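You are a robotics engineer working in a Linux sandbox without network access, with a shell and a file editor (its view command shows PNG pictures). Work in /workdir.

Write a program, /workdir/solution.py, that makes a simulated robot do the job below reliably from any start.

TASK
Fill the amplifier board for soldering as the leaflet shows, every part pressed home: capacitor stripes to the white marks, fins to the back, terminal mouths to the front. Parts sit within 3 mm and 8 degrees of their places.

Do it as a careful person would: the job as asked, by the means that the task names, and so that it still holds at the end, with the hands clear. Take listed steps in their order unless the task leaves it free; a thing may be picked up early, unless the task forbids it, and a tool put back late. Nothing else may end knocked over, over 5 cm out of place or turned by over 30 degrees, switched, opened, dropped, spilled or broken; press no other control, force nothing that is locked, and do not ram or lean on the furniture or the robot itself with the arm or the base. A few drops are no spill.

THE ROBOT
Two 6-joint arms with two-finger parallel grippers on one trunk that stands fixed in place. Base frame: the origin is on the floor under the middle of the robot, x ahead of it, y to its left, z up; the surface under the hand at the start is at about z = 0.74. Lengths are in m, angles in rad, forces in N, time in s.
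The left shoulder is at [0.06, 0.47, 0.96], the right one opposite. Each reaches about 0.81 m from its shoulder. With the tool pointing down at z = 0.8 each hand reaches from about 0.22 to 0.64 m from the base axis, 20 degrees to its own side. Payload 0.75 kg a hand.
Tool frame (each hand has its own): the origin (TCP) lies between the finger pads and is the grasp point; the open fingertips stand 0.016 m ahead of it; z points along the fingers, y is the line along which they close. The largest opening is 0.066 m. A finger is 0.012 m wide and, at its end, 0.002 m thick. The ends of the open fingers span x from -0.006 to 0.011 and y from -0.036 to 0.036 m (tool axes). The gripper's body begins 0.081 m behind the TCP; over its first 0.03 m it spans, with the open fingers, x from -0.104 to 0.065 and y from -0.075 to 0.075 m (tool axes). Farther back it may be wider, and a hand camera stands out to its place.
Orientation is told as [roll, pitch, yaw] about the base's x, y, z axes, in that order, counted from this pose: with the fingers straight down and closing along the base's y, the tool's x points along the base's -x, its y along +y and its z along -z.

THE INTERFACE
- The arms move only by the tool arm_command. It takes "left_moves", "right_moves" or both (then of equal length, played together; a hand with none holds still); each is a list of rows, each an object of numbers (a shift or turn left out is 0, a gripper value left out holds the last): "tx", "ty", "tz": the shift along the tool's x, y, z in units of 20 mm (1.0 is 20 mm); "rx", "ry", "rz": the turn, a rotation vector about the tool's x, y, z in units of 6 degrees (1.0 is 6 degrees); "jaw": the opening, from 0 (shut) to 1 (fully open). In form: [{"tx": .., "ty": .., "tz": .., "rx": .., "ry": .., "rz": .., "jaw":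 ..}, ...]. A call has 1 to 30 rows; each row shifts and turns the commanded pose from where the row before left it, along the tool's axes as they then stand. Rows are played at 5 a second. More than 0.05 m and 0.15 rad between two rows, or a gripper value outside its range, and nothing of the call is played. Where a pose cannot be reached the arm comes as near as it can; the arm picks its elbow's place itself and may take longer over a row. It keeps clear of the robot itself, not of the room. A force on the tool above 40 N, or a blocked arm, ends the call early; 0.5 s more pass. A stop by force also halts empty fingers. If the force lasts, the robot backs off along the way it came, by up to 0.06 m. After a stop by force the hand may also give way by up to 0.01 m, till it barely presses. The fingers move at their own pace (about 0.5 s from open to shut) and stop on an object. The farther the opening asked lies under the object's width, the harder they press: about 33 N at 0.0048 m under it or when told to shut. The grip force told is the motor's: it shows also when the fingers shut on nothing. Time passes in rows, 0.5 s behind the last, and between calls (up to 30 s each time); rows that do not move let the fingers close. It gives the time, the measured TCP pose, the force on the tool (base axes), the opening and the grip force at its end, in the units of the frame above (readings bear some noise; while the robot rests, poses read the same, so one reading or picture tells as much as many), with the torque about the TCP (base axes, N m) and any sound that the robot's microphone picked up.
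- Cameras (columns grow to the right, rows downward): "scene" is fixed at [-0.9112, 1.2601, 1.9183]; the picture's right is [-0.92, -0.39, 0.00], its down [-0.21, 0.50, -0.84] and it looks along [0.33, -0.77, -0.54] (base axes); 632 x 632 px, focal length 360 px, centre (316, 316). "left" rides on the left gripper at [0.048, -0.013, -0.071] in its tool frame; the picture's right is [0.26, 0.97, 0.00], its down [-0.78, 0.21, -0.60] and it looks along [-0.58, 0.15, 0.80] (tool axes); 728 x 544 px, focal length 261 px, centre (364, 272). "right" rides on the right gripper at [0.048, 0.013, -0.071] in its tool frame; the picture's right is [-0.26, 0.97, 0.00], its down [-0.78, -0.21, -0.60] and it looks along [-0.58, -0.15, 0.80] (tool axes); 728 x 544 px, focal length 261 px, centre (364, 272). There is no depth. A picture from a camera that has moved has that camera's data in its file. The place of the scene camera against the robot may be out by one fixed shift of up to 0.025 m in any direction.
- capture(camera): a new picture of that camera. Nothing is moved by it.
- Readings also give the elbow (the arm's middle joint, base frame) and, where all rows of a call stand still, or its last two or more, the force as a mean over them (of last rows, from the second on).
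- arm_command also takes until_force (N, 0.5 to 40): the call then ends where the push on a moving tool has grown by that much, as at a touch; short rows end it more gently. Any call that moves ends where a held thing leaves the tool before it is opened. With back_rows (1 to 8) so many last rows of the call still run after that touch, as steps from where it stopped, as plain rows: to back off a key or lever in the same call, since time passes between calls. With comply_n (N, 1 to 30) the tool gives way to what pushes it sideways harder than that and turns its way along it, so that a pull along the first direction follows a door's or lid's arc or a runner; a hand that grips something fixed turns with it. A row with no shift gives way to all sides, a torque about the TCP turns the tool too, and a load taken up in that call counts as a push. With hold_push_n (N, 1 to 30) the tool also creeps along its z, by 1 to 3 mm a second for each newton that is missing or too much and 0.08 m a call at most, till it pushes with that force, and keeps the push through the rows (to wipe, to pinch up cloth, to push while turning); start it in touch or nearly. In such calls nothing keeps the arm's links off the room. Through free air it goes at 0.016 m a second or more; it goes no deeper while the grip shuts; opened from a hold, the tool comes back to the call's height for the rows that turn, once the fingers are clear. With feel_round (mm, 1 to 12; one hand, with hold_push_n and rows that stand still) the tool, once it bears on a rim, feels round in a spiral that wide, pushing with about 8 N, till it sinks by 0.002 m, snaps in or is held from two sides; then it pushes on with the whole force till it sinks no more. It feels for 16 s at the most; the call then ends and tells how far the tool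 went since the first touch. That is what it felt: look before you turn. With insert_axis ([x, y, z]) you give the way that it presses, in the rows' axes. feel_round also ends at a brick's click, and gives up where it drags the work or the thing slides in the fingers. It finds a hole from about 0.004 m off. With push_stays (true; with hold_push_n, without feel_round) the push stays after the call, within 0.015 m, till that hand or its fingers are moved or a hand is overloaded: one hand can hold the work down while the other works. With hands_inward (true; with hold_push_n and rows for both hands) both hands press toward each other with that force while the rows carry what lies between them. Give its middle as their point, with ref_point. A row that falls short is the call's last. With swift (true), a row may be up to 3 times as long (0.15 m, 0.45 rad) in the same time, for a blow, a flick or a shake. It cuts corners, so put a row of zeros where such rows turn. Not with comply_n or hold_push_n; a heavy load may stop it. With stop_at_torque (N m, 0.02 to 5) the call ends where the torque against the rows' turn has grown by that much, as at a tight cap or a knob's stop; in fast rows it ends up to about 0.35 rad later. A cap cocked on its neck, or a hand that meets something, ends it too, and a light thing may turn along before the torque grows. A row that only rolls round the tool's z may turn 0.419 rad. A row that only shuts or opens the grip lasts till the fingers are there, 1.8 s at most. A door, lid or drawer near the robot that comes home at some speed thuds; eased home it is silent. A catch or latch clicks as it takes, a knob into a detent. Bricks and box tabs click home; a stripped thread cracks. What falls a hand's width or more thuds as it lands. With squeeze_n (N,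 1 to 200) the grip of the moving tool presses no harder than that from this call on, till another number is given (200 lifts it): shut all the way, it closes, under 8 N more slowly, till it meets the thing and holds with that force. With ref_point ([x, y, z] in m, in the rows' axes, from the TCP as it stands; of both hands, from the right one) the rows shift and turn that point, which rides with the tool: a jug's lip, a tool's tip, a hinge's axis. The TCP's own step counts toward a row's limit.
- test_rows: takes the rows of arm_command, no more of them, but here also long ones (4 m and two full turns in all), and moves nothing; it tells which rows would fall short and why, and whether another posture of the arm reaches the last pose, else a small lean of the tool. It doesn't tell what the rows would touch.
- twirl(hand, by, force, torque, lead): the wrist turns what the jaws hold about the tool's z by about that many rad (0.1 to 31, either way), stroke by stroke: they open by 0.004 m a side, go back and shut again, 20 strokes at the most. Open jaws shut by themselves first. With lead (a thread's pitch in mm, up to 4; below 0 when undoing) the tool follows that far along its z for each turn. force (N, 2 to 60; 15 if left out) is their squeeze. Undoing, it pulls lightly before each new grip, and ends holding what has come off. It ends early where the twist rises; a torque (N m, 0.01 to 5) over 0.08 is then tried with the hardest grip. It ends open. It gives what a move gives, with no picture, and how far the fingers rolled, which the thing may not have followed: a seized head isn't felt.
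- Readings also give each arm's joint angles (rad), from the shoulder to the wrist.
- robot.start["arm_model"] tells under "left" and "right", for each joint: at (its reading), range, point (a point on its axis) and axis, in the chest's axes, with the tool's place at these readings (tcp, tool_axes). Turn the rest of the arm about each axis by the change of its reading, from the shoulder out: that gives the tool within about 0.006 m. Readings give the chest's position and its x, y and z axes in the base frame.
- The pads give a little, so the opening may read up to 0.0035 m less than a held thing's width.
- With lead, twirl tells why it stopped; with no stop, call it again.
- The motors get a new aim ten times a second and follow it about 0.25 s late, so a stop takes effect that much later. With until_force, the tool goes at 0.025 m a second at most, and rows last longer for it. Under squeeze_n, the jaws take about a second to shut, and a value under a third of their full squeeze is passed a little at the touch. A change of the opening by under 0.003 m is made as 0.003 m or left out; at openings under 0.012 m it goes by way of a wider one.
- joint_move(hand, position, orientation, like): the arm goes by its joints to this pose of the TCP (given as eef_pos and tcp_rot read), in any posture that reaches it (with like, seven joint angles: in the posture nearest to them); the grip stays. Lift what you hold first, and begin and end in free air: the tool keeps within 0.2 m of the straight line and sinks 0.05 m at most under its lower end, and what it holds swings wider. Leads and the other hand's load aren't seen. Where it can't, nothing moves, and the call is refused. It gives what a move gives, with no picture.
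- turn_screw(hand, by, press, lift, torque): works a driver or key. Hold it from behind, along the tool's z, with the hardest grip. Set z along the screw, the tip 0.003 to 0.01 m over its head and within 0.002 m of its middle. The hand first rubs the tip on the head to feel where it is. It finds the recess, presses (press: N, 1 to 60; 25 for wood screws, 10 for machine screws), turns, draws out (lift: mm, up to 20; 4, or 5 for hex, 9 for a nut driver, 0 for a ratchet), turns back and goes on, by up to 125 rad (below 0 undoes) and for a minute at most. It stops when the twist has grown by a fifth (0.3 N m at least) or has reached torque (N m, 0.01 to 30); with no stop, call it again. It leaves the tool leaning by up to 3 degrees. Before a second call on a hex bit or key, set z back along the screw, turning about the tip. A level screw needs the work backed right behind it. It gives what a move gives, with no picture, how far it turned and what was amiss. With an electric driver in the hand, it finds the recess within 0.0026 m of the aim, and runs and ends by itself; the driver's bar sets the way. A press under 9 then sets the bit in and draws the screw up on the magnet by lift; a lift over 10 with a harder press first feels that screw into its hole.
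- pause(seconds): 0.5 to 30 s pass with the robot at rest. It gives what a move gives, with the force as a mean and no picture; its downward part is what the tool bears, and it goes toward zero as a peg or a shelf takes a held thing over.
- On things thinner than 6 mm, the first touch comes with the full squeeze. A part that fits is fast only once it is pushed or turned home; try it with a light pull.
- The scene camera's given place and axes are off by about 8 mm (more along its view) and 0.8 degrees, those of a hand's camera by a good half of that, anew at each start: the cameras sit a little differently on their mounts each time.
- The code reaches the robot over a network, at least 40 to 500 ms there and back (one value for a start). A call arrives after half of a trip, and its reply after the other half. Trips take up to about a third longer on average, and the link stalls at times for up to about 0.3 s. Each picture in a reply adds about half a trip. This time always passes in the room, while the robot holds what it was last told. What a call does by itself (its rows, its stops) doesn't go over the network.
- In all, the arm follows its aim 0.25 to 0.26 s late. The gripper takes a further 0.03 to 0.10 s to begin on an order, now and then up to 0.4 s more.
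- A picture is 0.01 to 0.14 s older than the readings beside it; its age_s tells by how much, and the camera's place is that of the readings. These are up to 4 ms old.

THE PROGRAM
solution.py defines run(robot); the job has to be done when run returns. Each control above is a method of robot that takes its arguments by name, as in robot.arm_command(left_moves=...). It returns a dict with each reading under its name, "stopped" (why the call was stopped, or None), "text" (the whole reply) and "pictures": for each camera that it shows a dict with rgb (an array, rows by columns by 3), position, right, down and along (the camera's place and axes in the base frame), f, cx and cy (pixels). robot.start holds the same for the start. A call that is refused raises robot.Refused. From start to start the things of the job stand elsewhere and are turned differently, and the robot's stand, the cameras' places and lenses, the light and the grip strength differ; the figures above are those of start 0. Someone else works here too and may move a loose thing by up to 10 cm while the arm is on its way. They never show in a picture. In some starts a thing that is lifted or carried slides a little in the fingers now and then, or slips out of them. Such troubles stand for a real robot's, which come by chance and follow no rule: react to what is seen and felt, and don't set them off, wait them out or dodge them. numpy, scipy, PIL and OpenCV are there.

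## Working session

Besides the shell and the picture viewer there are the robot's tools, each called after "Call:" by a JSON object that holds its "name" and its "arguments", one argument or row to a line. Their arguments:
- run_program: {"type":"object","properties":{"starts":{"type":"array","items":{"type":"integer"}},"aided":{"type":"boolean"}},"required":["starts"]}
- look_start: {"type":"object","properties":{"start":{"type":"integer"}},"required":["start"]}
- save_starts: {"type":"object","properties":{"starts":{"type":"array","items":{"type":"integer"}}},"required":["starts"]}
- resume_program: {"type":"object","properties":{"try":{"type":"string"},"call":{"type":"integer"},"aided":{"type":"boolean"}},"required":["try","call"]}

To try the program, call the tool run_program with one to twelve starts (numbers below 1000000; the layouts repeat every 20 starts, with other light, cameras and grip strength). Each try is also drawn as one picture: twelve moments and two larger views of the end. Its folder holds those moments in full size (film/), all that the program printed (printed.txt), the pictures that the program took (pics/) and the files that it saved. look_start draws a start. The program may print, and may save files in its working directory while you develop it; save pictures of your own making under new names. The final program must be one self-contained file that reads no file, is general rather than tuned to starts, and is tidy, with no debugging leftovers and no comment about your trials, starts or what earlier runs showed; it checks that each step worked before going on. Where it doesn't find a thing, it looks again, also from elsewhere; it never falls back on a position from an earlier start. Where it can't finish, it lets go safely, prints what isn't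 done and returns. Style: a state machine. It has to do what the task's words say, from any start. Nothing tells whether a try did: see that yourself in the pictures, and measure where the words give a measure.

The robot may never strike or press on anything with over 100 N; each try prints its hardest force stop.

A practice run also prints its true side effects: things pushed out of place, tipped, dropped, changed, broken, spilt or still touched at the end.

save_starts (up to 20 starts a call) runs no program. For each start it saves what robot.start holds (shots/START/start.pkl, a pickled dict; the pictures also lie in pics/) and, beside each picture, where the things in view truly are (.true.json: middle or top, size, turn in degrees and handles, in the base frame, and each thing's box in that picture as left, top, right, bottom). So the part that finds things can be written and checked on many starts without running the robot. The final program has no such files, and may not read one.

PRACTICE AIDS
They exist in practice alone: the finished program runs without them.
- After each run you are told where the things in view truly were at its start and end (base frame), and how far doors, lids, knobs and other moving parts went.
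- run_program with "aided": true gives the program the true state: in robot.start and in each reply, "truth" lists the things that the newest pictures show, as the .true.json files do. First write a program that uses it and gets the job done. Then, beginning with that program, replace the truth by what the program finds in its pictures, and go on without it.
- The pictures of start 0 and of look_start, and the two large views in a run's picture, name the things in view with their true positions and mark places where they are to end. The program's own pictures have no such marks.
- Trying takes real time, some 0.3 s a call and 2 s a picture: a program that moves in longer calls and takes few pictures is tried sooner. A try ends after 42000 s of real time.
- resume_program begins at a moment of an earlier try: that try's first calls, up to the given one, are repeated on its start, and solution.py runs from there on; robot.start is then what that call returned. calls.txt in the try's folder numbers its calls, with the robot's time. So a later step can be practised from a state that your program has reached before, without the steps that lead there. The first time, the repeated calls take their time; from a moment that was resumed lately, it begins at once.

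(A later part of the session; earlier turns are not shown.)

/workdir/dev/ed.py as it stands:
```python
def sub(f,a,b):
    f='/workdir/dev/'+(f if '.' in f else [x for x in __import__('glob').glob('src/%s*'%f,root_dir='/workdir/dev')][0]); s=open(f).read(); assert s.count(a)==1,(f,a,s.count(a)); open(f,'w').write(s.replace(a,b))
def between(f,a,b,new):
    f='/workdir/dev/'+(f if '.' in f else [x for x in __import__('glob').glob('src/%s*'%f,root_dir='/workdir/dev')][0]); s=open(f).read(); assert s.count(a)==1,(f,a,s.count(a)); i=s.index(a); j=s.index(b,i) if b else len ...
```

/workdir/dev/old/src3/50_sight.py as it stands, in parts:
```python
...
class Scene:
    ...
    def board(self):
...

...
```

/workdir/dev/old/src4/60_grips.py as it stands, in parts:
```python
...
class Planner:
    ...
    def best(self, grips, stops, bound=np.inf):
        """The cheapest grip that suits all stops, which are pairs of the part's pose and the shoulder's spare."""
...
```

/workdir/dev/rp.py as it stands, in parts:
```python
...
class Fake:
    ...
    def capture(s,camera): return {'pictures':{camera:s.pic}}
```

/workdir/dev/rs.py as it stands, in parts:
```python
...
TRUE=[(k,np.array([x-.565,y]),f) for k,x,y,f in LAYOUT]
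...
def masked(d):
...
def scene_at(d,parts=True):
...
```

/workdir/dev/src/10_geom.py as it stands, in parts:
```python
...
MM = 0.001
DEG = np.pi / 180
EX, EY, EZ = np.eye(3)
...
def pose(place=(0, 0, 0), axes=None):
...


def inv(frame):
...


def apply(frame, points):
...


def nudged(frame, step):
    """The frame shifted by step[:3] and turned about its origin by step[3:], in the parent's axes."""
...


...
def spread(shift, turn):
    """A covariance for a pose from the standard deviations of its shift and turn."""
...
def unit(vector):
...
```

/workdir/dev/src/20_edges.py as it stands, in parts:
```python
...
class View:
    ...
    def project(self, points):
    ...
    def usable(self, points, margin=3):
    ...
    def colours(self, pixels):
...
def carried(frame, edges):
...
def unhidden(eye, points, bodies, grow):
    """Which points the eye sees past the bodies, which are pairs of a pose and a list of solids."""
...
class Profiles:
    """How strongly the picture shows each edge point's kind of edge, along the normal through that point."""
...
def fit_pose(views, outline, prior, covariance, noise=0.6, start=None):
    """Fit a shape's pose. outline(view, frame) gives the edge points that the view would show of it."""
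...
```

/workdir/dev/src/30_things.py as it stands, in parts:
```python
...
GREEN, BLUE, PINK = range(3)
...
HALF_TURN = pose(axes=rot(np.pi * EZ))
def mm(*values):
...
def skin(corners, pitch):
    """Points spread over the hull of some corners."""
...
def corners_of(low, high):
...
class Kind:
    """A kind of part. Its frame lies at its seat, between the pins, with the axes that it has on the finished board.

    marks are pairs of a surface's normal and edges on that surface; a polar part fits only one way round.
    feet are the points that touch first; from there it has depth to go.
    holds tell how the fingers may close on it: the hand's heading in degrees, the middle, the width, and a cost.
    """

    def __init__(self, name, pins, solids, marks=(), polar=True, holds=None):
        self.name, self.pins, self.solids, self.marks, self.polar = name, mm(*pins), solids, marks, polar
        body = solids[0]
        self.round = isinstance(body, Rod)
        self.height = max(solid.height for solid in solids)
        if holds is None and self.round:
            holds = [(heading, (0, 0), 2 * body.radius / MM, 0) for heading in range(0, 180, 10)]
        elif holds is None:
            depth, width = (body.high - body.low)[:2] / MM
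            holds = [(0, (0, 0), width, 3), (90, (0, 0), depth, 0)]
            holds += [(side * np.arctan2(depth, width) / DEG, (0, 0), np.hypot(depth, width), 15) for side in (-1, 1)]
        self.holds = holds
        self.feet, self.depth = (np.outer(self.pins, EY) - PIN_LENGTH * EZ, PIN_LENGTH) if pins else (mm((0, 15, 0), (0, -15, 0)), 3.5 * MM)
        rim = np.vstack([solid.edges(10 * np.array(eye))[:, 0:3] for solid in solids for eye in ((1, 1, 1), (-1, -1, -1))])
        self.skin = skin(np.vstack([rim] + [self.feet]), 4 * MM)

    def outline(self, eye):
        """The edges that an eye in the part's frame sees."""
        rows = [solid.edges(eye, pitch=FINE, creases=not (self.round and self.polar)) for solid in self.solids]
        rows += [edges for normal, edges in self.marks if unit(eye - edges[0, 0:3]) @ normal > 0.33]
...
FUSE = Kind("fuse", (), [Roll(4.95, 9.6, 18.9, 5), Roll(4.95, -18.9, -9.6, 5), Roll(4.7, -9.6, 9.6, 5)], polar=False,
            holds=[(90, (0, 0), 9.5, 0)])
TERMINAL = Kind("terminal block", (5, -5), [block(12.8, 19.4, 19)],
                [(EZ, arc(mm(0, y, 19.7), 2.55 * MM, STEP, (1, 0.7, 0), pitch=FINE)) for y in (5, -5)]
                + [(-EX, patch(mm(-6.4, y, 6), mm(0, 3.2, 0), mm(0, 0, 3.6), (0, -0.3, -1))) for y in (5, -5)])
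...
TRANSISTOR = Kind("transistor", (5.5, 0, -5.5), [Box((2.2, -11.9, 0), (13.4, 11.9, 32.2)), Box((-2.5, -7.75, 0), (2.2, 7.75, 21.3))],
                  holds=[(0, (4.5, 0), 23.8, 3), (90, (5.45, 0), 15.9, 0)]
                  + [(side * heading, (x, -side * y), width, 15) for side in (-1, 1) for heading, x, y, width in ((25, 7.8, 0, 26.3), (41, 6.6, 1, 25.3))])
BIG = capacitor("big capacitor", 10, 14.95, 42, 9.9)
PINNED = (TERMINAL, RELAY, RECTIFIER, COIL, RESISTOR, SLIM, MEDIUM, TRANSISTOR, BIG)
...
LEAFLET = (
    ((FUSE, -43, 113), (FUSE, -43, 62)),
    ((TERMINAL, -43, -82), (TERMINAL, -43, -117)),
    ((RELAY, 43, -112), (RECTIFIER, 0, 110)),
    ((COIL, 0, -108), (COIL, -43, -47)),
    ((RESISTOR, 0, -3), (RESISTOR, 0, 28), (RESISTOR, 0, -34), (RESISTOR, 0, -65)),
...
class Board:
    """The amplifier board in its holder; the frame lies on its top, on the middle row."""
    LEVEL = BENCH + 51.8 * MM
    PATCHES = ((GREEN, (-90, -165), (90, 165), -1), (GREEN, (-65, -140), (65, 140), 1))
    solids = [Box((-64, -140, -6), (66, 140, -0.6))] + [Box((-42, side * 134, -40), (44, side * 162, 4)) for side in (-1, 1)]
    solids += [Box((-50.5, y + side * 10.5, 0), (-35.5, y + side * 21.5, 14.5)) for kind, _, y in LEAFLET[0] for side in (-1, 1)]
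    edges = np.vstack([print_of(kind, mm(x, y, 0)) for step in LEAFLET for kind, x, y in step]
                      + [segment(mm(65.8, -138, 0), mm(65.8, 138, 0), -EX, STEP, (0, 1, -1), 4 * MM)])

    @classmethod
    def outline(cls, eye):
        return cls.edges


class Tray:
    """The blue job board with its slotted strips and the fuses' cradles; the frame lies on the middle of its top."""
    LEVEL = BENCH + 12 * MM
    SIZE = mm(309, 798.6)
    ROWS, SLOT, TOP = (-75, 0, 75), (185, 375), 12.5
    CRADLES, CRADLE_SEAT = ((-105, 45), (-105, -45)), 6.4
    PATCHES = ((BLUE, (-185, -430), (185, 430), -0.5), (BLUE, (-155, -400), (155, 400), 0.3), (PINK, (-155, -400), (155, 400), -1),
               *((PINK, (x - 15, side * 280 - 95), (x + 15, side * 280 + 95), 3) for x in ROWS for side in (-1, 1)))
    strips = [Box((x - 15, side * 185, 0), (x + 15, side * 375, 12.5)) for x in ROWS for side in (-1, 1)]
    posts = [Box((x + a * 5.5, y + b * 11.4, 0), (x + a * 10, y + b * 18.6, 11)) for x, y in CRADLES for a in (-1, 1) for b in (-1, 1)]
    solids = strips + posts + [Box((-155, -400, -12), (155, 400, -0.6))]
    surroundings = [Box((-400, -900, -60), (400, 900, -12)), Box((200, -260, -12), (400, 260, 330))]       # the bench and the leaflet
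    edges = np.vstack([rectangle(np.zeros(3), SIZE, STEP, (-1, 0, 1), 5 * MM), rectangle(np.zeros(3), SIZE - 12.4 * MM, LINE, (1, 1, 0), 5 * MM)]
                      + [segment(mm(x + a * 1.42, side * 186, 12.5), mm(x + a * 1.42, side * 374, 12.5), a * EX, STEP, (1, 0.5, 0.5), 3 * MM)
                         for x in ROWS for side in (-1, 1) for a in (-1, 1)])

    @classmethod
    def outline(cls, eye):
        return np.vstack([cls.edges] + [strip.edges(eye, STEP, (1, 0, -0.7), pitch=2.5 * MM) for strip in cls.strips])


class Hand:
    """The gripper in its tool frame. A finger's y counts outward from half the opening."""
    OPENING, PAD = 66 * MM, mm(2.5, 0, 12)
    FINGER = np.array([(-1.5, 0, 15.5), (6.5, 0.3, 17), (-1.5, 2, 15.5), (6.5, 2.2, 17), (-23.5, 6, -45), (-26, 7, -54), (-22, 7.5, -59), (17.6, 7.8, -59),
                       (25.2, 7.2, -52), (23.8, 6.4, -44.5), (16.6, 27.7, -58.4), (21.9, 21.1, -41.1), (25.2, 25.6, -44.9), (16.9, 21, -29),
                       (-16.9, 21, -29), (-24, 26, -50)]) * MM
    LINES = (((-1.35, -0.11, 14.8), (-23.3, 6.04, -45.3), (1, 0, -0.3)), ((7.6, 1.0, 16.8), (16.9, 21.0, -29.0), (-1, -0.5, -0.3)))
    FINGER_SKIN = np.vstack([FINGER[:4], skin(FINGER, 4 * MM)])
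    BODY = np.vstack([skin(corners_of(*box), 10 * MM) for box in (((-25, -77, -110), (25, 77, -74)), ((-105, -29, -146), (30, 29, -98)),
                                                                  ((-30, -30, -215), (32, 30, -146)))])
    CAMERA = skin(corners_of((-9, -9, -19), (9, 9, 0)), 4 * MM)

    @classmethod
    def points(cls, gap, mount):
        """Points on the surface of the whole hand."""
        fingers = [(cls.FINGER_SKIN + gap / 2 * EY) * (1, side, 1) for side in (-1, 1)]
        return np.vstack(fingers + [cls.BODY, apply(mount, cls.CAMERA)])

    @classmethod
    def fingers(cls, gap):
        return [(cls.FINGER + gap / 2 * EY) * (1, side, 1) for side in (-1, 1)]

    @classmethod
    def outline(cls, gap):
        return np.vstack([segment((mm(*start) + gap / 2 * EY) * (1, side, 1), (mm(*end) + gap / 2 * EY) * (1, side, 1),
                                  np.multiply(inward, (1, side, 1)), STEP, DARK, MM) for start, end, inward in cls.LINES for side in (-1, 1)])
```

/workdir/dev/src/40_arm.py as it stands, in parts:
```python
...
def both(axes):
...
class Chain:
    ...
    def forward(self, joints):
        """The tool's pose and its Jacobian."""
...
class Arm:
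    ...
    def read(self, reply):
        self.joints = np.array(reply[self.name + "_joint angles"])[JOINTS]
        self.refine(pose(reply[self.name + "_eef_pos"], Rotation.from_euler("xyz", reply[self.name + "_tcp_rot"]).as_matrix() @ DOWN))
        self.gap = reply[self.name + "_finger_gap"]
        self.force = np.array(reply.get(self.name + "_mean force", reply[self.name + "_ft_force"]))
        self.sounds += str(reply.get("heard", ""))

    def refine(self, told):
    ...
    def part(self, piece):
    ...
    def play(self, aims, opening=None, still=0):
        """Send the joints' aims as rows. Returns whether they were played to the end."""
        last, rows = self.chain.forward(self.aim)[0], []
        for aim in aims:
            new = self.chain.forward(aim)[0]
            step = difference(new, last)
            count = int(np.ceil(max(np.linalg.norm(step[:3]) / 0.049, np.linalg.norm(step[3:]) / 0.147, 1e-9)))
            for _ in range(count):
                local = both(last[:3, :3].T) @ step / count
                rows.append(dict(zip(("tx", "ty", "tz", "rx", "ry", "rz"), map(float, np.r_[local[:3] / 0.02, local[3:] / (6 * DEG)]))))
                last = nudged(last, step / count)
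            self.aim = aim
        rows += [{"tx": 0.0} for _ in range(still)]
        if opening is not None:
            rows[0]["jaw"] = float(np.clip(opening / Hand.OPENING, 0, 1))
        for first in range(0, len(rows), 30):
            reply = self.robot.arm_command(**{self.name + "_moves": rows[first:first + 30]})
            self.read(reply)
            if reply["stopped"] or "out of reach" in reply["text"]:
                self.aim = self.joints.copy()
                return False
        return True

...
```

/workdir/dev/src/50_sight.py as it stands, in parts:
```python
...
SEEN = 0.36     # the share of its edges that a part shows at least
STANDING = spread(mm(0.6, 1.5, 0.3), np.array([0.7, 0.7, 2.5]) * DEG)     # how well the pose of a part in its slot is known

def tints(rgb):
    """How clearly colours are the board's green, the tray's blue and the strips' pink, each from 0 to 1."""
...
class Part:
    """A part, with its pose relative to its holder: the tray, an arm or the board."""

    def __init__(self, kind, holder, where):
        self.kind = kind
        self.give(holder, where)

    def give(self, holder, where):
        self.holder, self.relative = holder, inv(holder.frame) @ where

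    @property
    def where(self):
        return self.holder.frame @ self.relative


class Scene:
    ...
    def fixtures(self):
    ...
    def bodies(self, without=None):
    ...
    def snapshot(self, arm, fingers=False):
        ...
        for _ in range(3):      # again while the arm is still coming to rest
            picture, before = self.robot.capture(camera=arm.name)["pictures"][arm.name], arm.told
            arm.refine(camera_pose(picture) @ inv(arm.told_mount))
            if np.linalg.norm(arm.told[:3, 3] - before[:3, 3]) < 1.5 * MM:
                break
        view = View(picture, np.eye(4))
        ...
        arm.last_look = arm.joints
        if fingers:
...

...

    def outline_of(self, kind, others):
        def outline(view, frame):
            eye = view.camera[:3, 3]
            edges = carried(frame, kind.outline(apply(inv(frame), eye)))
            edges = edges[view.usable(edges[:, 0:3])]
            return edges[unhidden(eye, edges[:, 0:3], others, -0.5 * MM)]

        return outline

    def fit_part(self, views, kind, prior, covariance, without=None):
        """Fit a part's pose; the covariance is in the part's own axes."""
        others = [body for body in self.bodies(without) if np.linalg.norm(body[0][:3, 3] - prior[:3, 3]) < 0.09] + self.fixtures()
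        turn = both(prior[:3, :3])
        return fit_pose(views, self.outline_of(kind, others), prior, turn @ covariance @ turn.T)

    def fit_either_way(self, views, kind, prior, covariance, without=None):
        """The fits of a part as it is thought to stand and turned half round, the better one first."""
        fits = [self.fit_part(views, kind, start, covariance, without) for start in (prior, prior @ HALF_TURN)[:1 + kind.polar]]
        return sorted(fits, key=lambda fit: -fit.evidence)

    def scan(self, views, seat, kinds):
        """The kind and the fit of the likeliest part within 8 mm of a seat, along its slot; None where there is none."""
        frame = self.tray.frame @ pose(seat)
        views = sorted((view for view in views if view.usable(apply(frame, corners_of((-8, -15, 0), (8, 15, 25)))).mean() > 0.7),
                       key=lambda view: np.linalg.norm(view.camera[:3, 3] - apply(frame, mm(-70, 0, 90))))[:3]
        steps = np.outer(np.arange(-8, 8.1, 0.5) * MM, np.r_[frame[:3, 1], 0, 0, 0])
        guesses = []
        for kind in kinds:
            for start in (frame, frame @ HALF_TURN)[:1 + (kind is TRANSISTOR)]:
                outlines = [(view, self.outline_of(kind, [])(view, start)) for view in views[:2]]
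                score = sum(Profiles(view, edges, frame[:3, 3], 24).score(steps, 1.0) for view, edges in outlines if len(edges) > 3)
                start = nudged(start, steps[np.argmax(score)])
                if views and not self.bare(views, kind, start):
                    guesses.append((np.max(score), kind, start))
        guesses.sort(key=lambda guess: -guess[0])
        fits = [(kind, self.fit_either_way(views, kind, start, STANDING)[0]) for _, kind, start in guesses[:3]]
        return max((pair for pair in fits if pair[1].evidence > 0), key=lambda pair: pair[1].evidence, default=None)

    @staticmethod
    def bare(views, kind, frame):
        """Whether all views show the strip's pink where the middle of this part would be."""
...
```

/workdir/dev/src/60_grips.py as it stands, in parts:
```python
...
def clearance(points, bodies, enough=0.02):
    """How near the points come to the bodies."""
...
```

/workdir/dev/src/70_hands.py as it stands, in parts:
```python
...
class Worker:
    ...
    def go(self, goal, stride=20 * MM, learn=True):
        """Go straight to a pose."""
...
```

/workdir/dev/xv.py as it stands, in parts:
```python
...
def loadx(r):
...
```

```bash
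cd /workdir/dev && mkdir -p old/v21 && cp src/* dbg.py old/v21/ && python3 - <<'E'
from ed import *
# ---- things
sub('30','''    feet are the points that touch first; from there it has depth to go.
''','''    feet are the points that touch first; from there it has depth to go. top is where a fingertip presses it home.
''')
sub('30','''        self.skin = skin(np.vstack([rim] + [self.feet]), 4 * MM)
''','''        self.skin = skin(np.vstack([rim] + [self.feet]), 4 * MM)
        low = self.skin[(self.skin[:, 2] > 0) & (self.skin[:, 2] < 15 * MM)]
        self.core = 0.7 * low + 0.3 * low.mean(0)
        self.top = mm(top, 0, 0) + self.height * EZ
''')
sub('30','polar=True, holds=None):','polar=True, holds=None, top=0.0):')
sub('30','''((25, 7.8, 0, 26.3), (41, 6.6, 1, 25.3))])''','''((25, 7.8, 0, 26.3), (41, 6.6, 1, 25.3))],
                  top=3.7)''')
sub('30','y + side * 10.5, 0)','y + side * 9.8, 0)')
sub('30','''    CRADLES, CRADLE_SEAT = ((-105, 45), (-105, -45)), 6.4
''','''    CRADLES, CRADLE_SEAT = ((-105, 45), (-105, -45)), 6.4
    LEDGE = -156.2      # a transistor stands there on its heat sink, with its pins hanging over the front edge
''')
sub('30','''    OPENING, PAD = 66 * MM, mm(2.5, 0, 12)
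''','''    OPENING, PAD, TIP = 66 * MM, mm(2.5, 0, 12), mm(5.5, 0, 17)
''')
sub('30','''    def points(cls, gap, mount):
        """Points on the surface of the whole hand."""
        fingers = [(cls.FINGER_SKIN + gap / 2 * EY) * (1, side, 1) for side in (-1, 1)]
''','''    def points(cls, mount, *gaps):
        """Points on the surface of the whole hand, with the fingers at each of these openings."""
        fingers = [(cls.FINGER_SKIN + gap / 2 * EY) * (1, side, 1) for gap in gaps for side in (-1, 1)]
''')
# ---- arm
sub('40','''        last, rows = self.chain.forward(self.aim)[0], []
        for aim in aims:
            new = self.chain.forward(aim)[0]
''','''        last, rows = self.chain.forward(self.aim)[0], []
        for aim in aims:
            new = self.chain.forward(aim)[0]
''')
# ---- sight
sub('50','''STANDING = spread(''','''SURE = 10.0     # what has to speak for a part's way round
STANDING = spread(''')
sub('50','''    """A part, with its pose relative to its holder: the tray, an arm or the board."""

    def __init__(self, kind, holder, where):
        self.kind = kind
''','''    """A part, with its pose relative to its holder: the tray, an arm or the board. facing is what speaks for its way round."""

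    def __init__(self, kind, holder, where, facing=0.0):
        self.kind, self.facing, self.failed_grips = kind, facing, []
''')
sub('50','''            picture, before = self.robot.capture(camera=arm.name)["pictures"][arm.name], arm.told
''','''            reply, before = self.robot.capture(camera=arm.name), arm.told
            picture = reply["pictures"][arm.name]
            arm.listen(reply)
''')
sub('40','''        self.sounds += str(reply.get("heard", ""))
''','''        self.listen(reply)

    def listen(self, reply):
        self.sounds += str(reply.get("heard", ""))
''')
between('50','    def outline_of(self, kind, others):',None,'''    def outline_of(self, kind, others):
        def outline(view, frame):
            eye = view.camera[:3, 3]
            edges = carried(frame, kind.outline(apply(inv(frame), eye)))
            edges = edges[view.usable(edges[:, 0:3])]
            return edges[unhidden(eye, edges[:, 0:3], others, -0.5 * MM)]

        return outline

    def around(self, frame, without=None):
        return [body for body in self.bodies(without) if np.linalg.norm(body[0][:3, 3] - frame[:3, 3]) < 0.09] + self.fixtures()

    def fit_part(self, views, kind, prior, covariance, without=None):
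        """Fit a part's pose; the covariance is in the part's own axes."""
        turn = both(prior[:3, :3])
        return fit_pose(views, self.outline_of(kind, self.around(prior, without)), prior, turn @ covariance @ turn.T)

    def fit_either_way(self, views, kind, prior, covariance, without=None, facing=0.0):
        """Fit a part as it is thought to stand and turned half round. Returns the likelier fit and what speaks for its way round."""
        fit = self.fit_part(views, kind, prior, covariance, without)
        if not kind.polar:
            return fit, SURE
        turned = self.fit_part(views, kind, prior @ HALF_TURN, covariance, without)
        if kind is TERMINAL:
            facing += sum(self.mouths(view, fit.frame, without) - self.mouths(view, turned.frame, without) for view in views)
        else:
            facing += fit.evidence - turned.evidence
        return fit if facing >= 0 else turned, min(abs(facing), 3 * SURE)

    def mouths(self, view, frame, without):
        """What speaks for a terminal block's mouths lying on this front: they are much darker than the wall over them."""
        grid = mm(*((-6.4, y + across, up) for y in (-5, 5) for across in (-1.5, 0, 1.5) for up in (-1.5, 0, 1.5)))
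        points, eye = apply(frame, np.array([grid + 6 * MM * EZ, grid + 14 * MM * EZ])), view.camera[:3, 3]
        in_view = view.usable(points).all() and unhidden(eye, points[0], self.around(frame, without), 0.5 * MM).all()
        if not in_view or unit(points[0, 0] - eye) @ frame[:3, 0] < 0.33:
            return 0.0
        mouth, wall = np.median(view.colours(view.project(points)[0])[..., 2], axis=1)
        return float(np.clip(60 * (0.67 - mouth / max(wall, 1)), -15, 15))

    @staticmethod
    def bare(views, kind, frame):
        """Whether the views show a strip's pink where this part would be."""
        points = apply(frame, kind.core)
        shares = [tints(view.colours(view.project(points)[0]))[PINK].mean() for view in views if view.usable(points).all()]
        return bool(shares) and np.mean(shares) > 0.68

    @staticmethod
    def nearest_views(views, frame):
        """The three views that show a place best."""
        views = (view for view in views if view.usable(apply(frame, corners_of((-8, -15, 0), (8, 15, 25)))).mean() > 0.7)
        return sorted(views, key=lambda view: np.linalg.norm(view.camera[:3, 3] - frame[:3, 3] - mm(-70, 0, 90)))[:3]

    def scan(self, views, seat, kinds):
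        """The likeliest part within 8 mm of a seat, along its slot, as kind, fit and facing; None where there is none."""
        frame = self.tray.frame @ pose(seat)
        views = self.nearest_views(views, frame)
        steps = np.outer(np.arange(-8, 8.1, 0.5) * MM, np.r_[frame[:3, 1], 0, 0, 0])
        guesses = []
        for kind in kinds:
            for start in (frame, frame @ HALF_TURN)[:1 + (kind is TRANSISTOR)]:
                outlines = [(view, self.outline_of(kind, [])(view, start)) for view in views[:2]]
                score = sum(Profiles(view, edges, frame[:3, 3], 24).score(steps, 1.0) for view, edges in outlines if len(edges) > 3)
                start = nudged(start, steps[np.argmax(score)])
                if views and not self.bare(views, kind, start):
                    guesses.append((np.max(score), kind, start))
        guesses.sort(key=lambda guess: -guess[0])
        found = [(kind, *self.fit_either_way(views, kind, start, STANDING)) for _, kind, start in guesses[:3]]
        found = [(kind, fit, facing) for kind, fit, facing in found if fit.evidence > 0 and not self.bare(views, kind, fit.frame)]
        return max(found, key=lambda each: each[1].evidence, default=None)

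    def find_parts(self, views, side):
        """What the views seem to show on this side of the tray."""
        found = [self.scan(views, mm(x, y, Tray.CRADLE_SEAT), [FUSE]) for x, y in Tray.CRADLES if y * side > 0]
        found += [self.scan(views, mm(x, side * y, Tray.TOP), PINNED) for x in Tray.ROWS for y in np.arange(Tray.SLOT[0] + 11, Tray.SLOT[1], 14)]
        return list(filter(None, found))

    def lacking(self, kind):
        return sum(place[0] is kind for step in LEAFLET for place in step) - sum(part.kind is kind for part in self.parts)

    def take_stock(self, found):
        """Add the parts that aren't known yet; one that the leaflet doesn't ask for has to show more clearly."""
        for kind, fit, facing in sorted(found, key=lambda each: -each[1].evidence):
            clear = fit.agreement > (SEEN if self.lacking(kind) > 0 else SEEN + 0.2)
            if clear and clearance(apply(fit.frame, kind.skin), self.bodies()) > 0:
                self.parts.append(Part(kind, self.tray, fit.frame, facing))

    def spot(self, views, part, doubt=STANDING):
        """Look for a part where it is thought to stand, and note how it does. Returns whether it is there."""
        for doubt, needed in ((doubt, SEEN), (6 * STANDING, SEEN), (spread(2.5 * MM, 6 * DEG), SEEN + 0.12)):
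            fit, facing = self.fit_either_way(views, part.kind, part.where, doubt, part, part.facing)
            if fit.agreement > needed and not self.bare(views, part.kind, fit.frame):
                part.give(part.holder, fit.frame)
                part.facing = facing
                return True
        return False
''')
E
cat > rs3.py <<'E'
from rs import *
for r in sys.argv[1:]:
    V,_=loadx(r); S=[v for v in V if v['tag']=='STOCK'][:14]; sc=scene_at(S[-1],False); t=time.time(); found=[]
    for side in (-1,1): found+=sc.find_parts([masked(d) for d in S if (d['hand']=='left')==(side>0)],side)
    sc.take_stock(found); out=[]
    def share(p):
        views=sc.nearest_views([masked(d) for d in S if (d['hand']=='left')==(p.relative[1,3]>0)],p.where); P=apply(p.where,p.kind.core)
        return np.mean([tints(v.colours(v.project(P)[0]))[PINK].mean() for v in views if v.usable(P).all()])
    for p in sc.parts:
        k,xy,f=min(TRUE,key=lambda t:np.linalg.norm(t[1]-p.relative[:2,3])); ok=k is p.kind and (not k.polar or (p.relative[0,0]<0)==bool(f))
        F=next(x[1] for x in found if np.allclose(x[1].frame,p.where,atol=1e-7))
        out.append('%s%s %.2f f%d p%.2f'%('' if ok else 'WRONG ',p.kind.name[:4],F.agreement,p.facing,share(p)))
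    ghosts=[x for x in found if min(np.linalg.norm(t[1]-(inv(sc.tray.frame)@x[1].frame)[:2,3]) for t in TRUE)>0.02]
    print(r,len(sc.parts),round(time.time()-t),', '.join(out),'| ghosts',' '.join('%s%.2f'%(x[0].name[:4],x[1].agreement) for x in ghosts),flush=True)
E
(python3 rs3.py 021_start2 021_start3 & python3 rs3.py 021_start6 021_start8; wait)
```

```text
021_start2 18 35 big  0.79 f30 p0.14, big  0.81 f30 p0.22, medi 0.75 f30 p0.50, tran 0.62 f30 p0.59, rela 0.67 f28 p0.00, medi 0.66 f26 p0.34, slim 0.66 f20 p0.06, slim 0.64 f28 p0.01, term 0.57 f14 p0.00, resi 0.70 f10 p0.09, coil 0.61 f10 p0.08, term 0.51 f15 p0.00, coil 0.64 f10 p0.06, resi 0.63 f10 p0.27, resi 0.56 f10 p0.00, resi 0.55 f10 p0.01, fuse 0.70 f10 p0.01, fuse 0.65 f10 p0.00 | ghosts 
021_start6 20 38 big  0.72 f30 p0.04, big  0.72 f30 p0.04, medi 0.71 f30 p0.34, tran 0.64 f30 p0.59, rela 0.71 f18 p0.00, medi 0.74 f30 p0.40, tran 0.58 f30 p0.37, term 0.62 f28 p0.00, slim 0.67 f30 p0.03, resi 0.63 f10 p0.01, term 0.52 f15 p0.00, slim 0.64 f15 p0.00, resi 0.65 f10 p0.03, resi 0.67 f10 p0.03, coil 0.67 f10 p0.08, resi 0.64 f10 p0.00, rect 0.54 f30 p0.63, coil 0.64 f10 p0.08, fuse 0.72 f10 p0.01, fuse 0.70 f10 p0.00 | ghosts 
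021_start3 20 36 big  0.75 f30 p0.04, big  0.69 f30 p0.02, medi 0.70 f30 p0.28, tran 0.64 f30 p0.58, rela 0.70 f10 p0.00, medi 0.75 f28 p0.13, slim 0.70 f30 p0.00, tran 0.57 f30 p0.51, term 0.61 f30 p0.00, term 0.56 f30 p0.00, coil 0.65 f10 p0.07, slim 0.65 f21 p0.00, resi 0.67 f10 p0.00, resi 0.66 f10 p0.00, rect 0.57 f20 p0.66, coil 0.65 f10 p0.08, resi 0.63 f10 p0.00, resi 0.59 f10 p0.04, fuse 0.71 f10 p0.00, fuse 0.69 f10 p0.00 | ghosts 
021_start8 19 35 big  0.77 f30 p0.05, big  0.77 f30 p0.06, medi 0.74 f30 p0.30, tran 0.61 f30 p0.48, tran 0.61 f30 p0.54, medi 0.70 f30 p0.18, rela 0.68 f20 p0.00, slim 0.68 f30 p0.02, slim 0.69 f22 p0.00, resi 0.71 f10 p0.01, resi 0.69 f10 p0.00, term 0.54 f28 p0.00, coil 0.62 f10 p0.07, resi 0.62 f10 p0.02, coil 0.65 f10 p0.07, resi 0.56 f10 p0.00, term 0.52 f0 p0.00, fuse 0.68 f10 p0.00, fuse 0.67 f10 p0.00 | ghosts 
```

```bash
cd /workdir/dev && python3 - <<'E'
from ed import *
sub('50','''        shares = [tints(view.colours(view.project(points)[0]))[PINK].mean() for view in views if view.usable(points).all()]
        return bool(shares) and np.mean(shares) > 0.68
''','''        samples = [(view.colours(view.project(points)[0]), view.rgb[::8, ::8, 0]) for view in views if view.usable(points).all()]
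        shares = [np.mean(tints(rgb)[PINK] * (rgb[:, 0] > 0.55 * np.percentile(red, 95))) for rgb, red in samples]
        return bool(shares) and np.mean(shares) > 0.5
''')
sub('rs3.py',"return np.mean([tints(v.colours(v.project(P)[0]))[PINK].mean() for v in views if v.usable(P).all()])",
"return np.mean([np.mean(tints(c:=v.colours(v.project(P)[0]))[PINK]*(c[:,0]>.55*np.percentile(v.rgb[::8,::8,0],95))) for v in views if v.usable(P).all()])")
E
(python3 rs3.py 021_start2 021_start3 & python3 rs3.py 021_start6 021_start8; wait)
```

```text
021_start2 20 36 big  0.79 f30 p0.00, big  0.81 f30 p0.00, medi 0.75 f30 p0.24, tran 0.62 f30 p0.02, tran 0.57 f30 p0.00, rela 0.67 f28 p0.00, medi 0.66 f26 p0.01, slim 0.66 f20 p0.06, slim 0.64 f28 p0.01, term 0.57 f14 p0.00, resi 0.70 f10 p0.09, rect 0.58 f22 p0.11, coil 0.61 f10 p0.01, term 0.51 f15 p0.00, coil 0.64 f10 p0.00, resi 0.63 f10 p0.27, resi 0.56 f10 p0.00, resi 0.55 f10 p0.01, fuse 0.70 f10 p0.01, fuse 0.65 f10 p0.00 | ghosts 
021_start6 20 40 big  0.72 f30 p0.00, big  0.72 f30 p0.00, medi 0.71 f30 p0.11, tran 0.64 f30 p0.00, rela 0.71 f18 p0.00, medi 0.74 f30 p0.00, tran 0.58 f30 p0.00, term 0.62 f28 p0.00, slim 0.67 f30 p0.03, resi 0.63 f10 p0.01, term 0.52 f15 p0.00, slim 0.64 f15 p0.00, resi 0.65 f10 p0.02, resi 0.67 f10 p0.03, coil 0.67 f10 p0.00, resi 0.64 f10 p0.00, rect 0.54 f30 p0.01, coil 0.64 f10 p0.00, fuse 0.72 f10 p0.01, fuse 0.70 f10 p0.00 | ghosts 
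021_start3 20 37 big  0.75 f30 p0.00, big  0.69 f30 p0.00, medi 0.70 f30 p0.16, tran 0.64 f30 p0.00, rela 0.70 f10 p0.00, medi 0.75 f28 p0.00, slim 0.70 f30 p0.00, tran 0.57 f30 p0.00, term 0.61 f30 p0.00, term 0.56 f30 p0.00, coil 0.65 f10 p0.00, slim 0.65 f21 p0.00, resi 0.67 f10 p0.00, resi 0.66 f10 p0.00, rect 0.57 f20 p0.02, coil 0.65 f10 p0.00, resi 0.63 f10 p0.00, resi 0.59 f10 p0.04, fuse 0.71 f10 p0.00, fuse 0.69 f10 p0.00 | ghosts 
021_start8 20 35 big  0.77 f30 p0.00, big  0.77 f30 p0.00, medi 0.74 f30 p0.16, tran 0.61 f30 p0.01, tran 0.61 f30 p0.00, medi 0.70 f30 p0.02, rela 0.68 f20 p0.00, slim 0.68 f30 p0.02, slim 0.69 f22 p0.00, resi 0.71 f10 p0.01, resi 0.69 f10 p0.00, rect 0.60 f25 p0.04, term 0.54 f28 p0.00, coil 0.62 f10 p0.00, resi 0.62 f10 p0.02, coil 0.65 f10 p0.00, resi 0.56 f10 p0.00, term 0.52 f0 p0.00, fuse 0.68 f10 p0.00, fuse 0.67 f10 p0.00 | ghosts 
```

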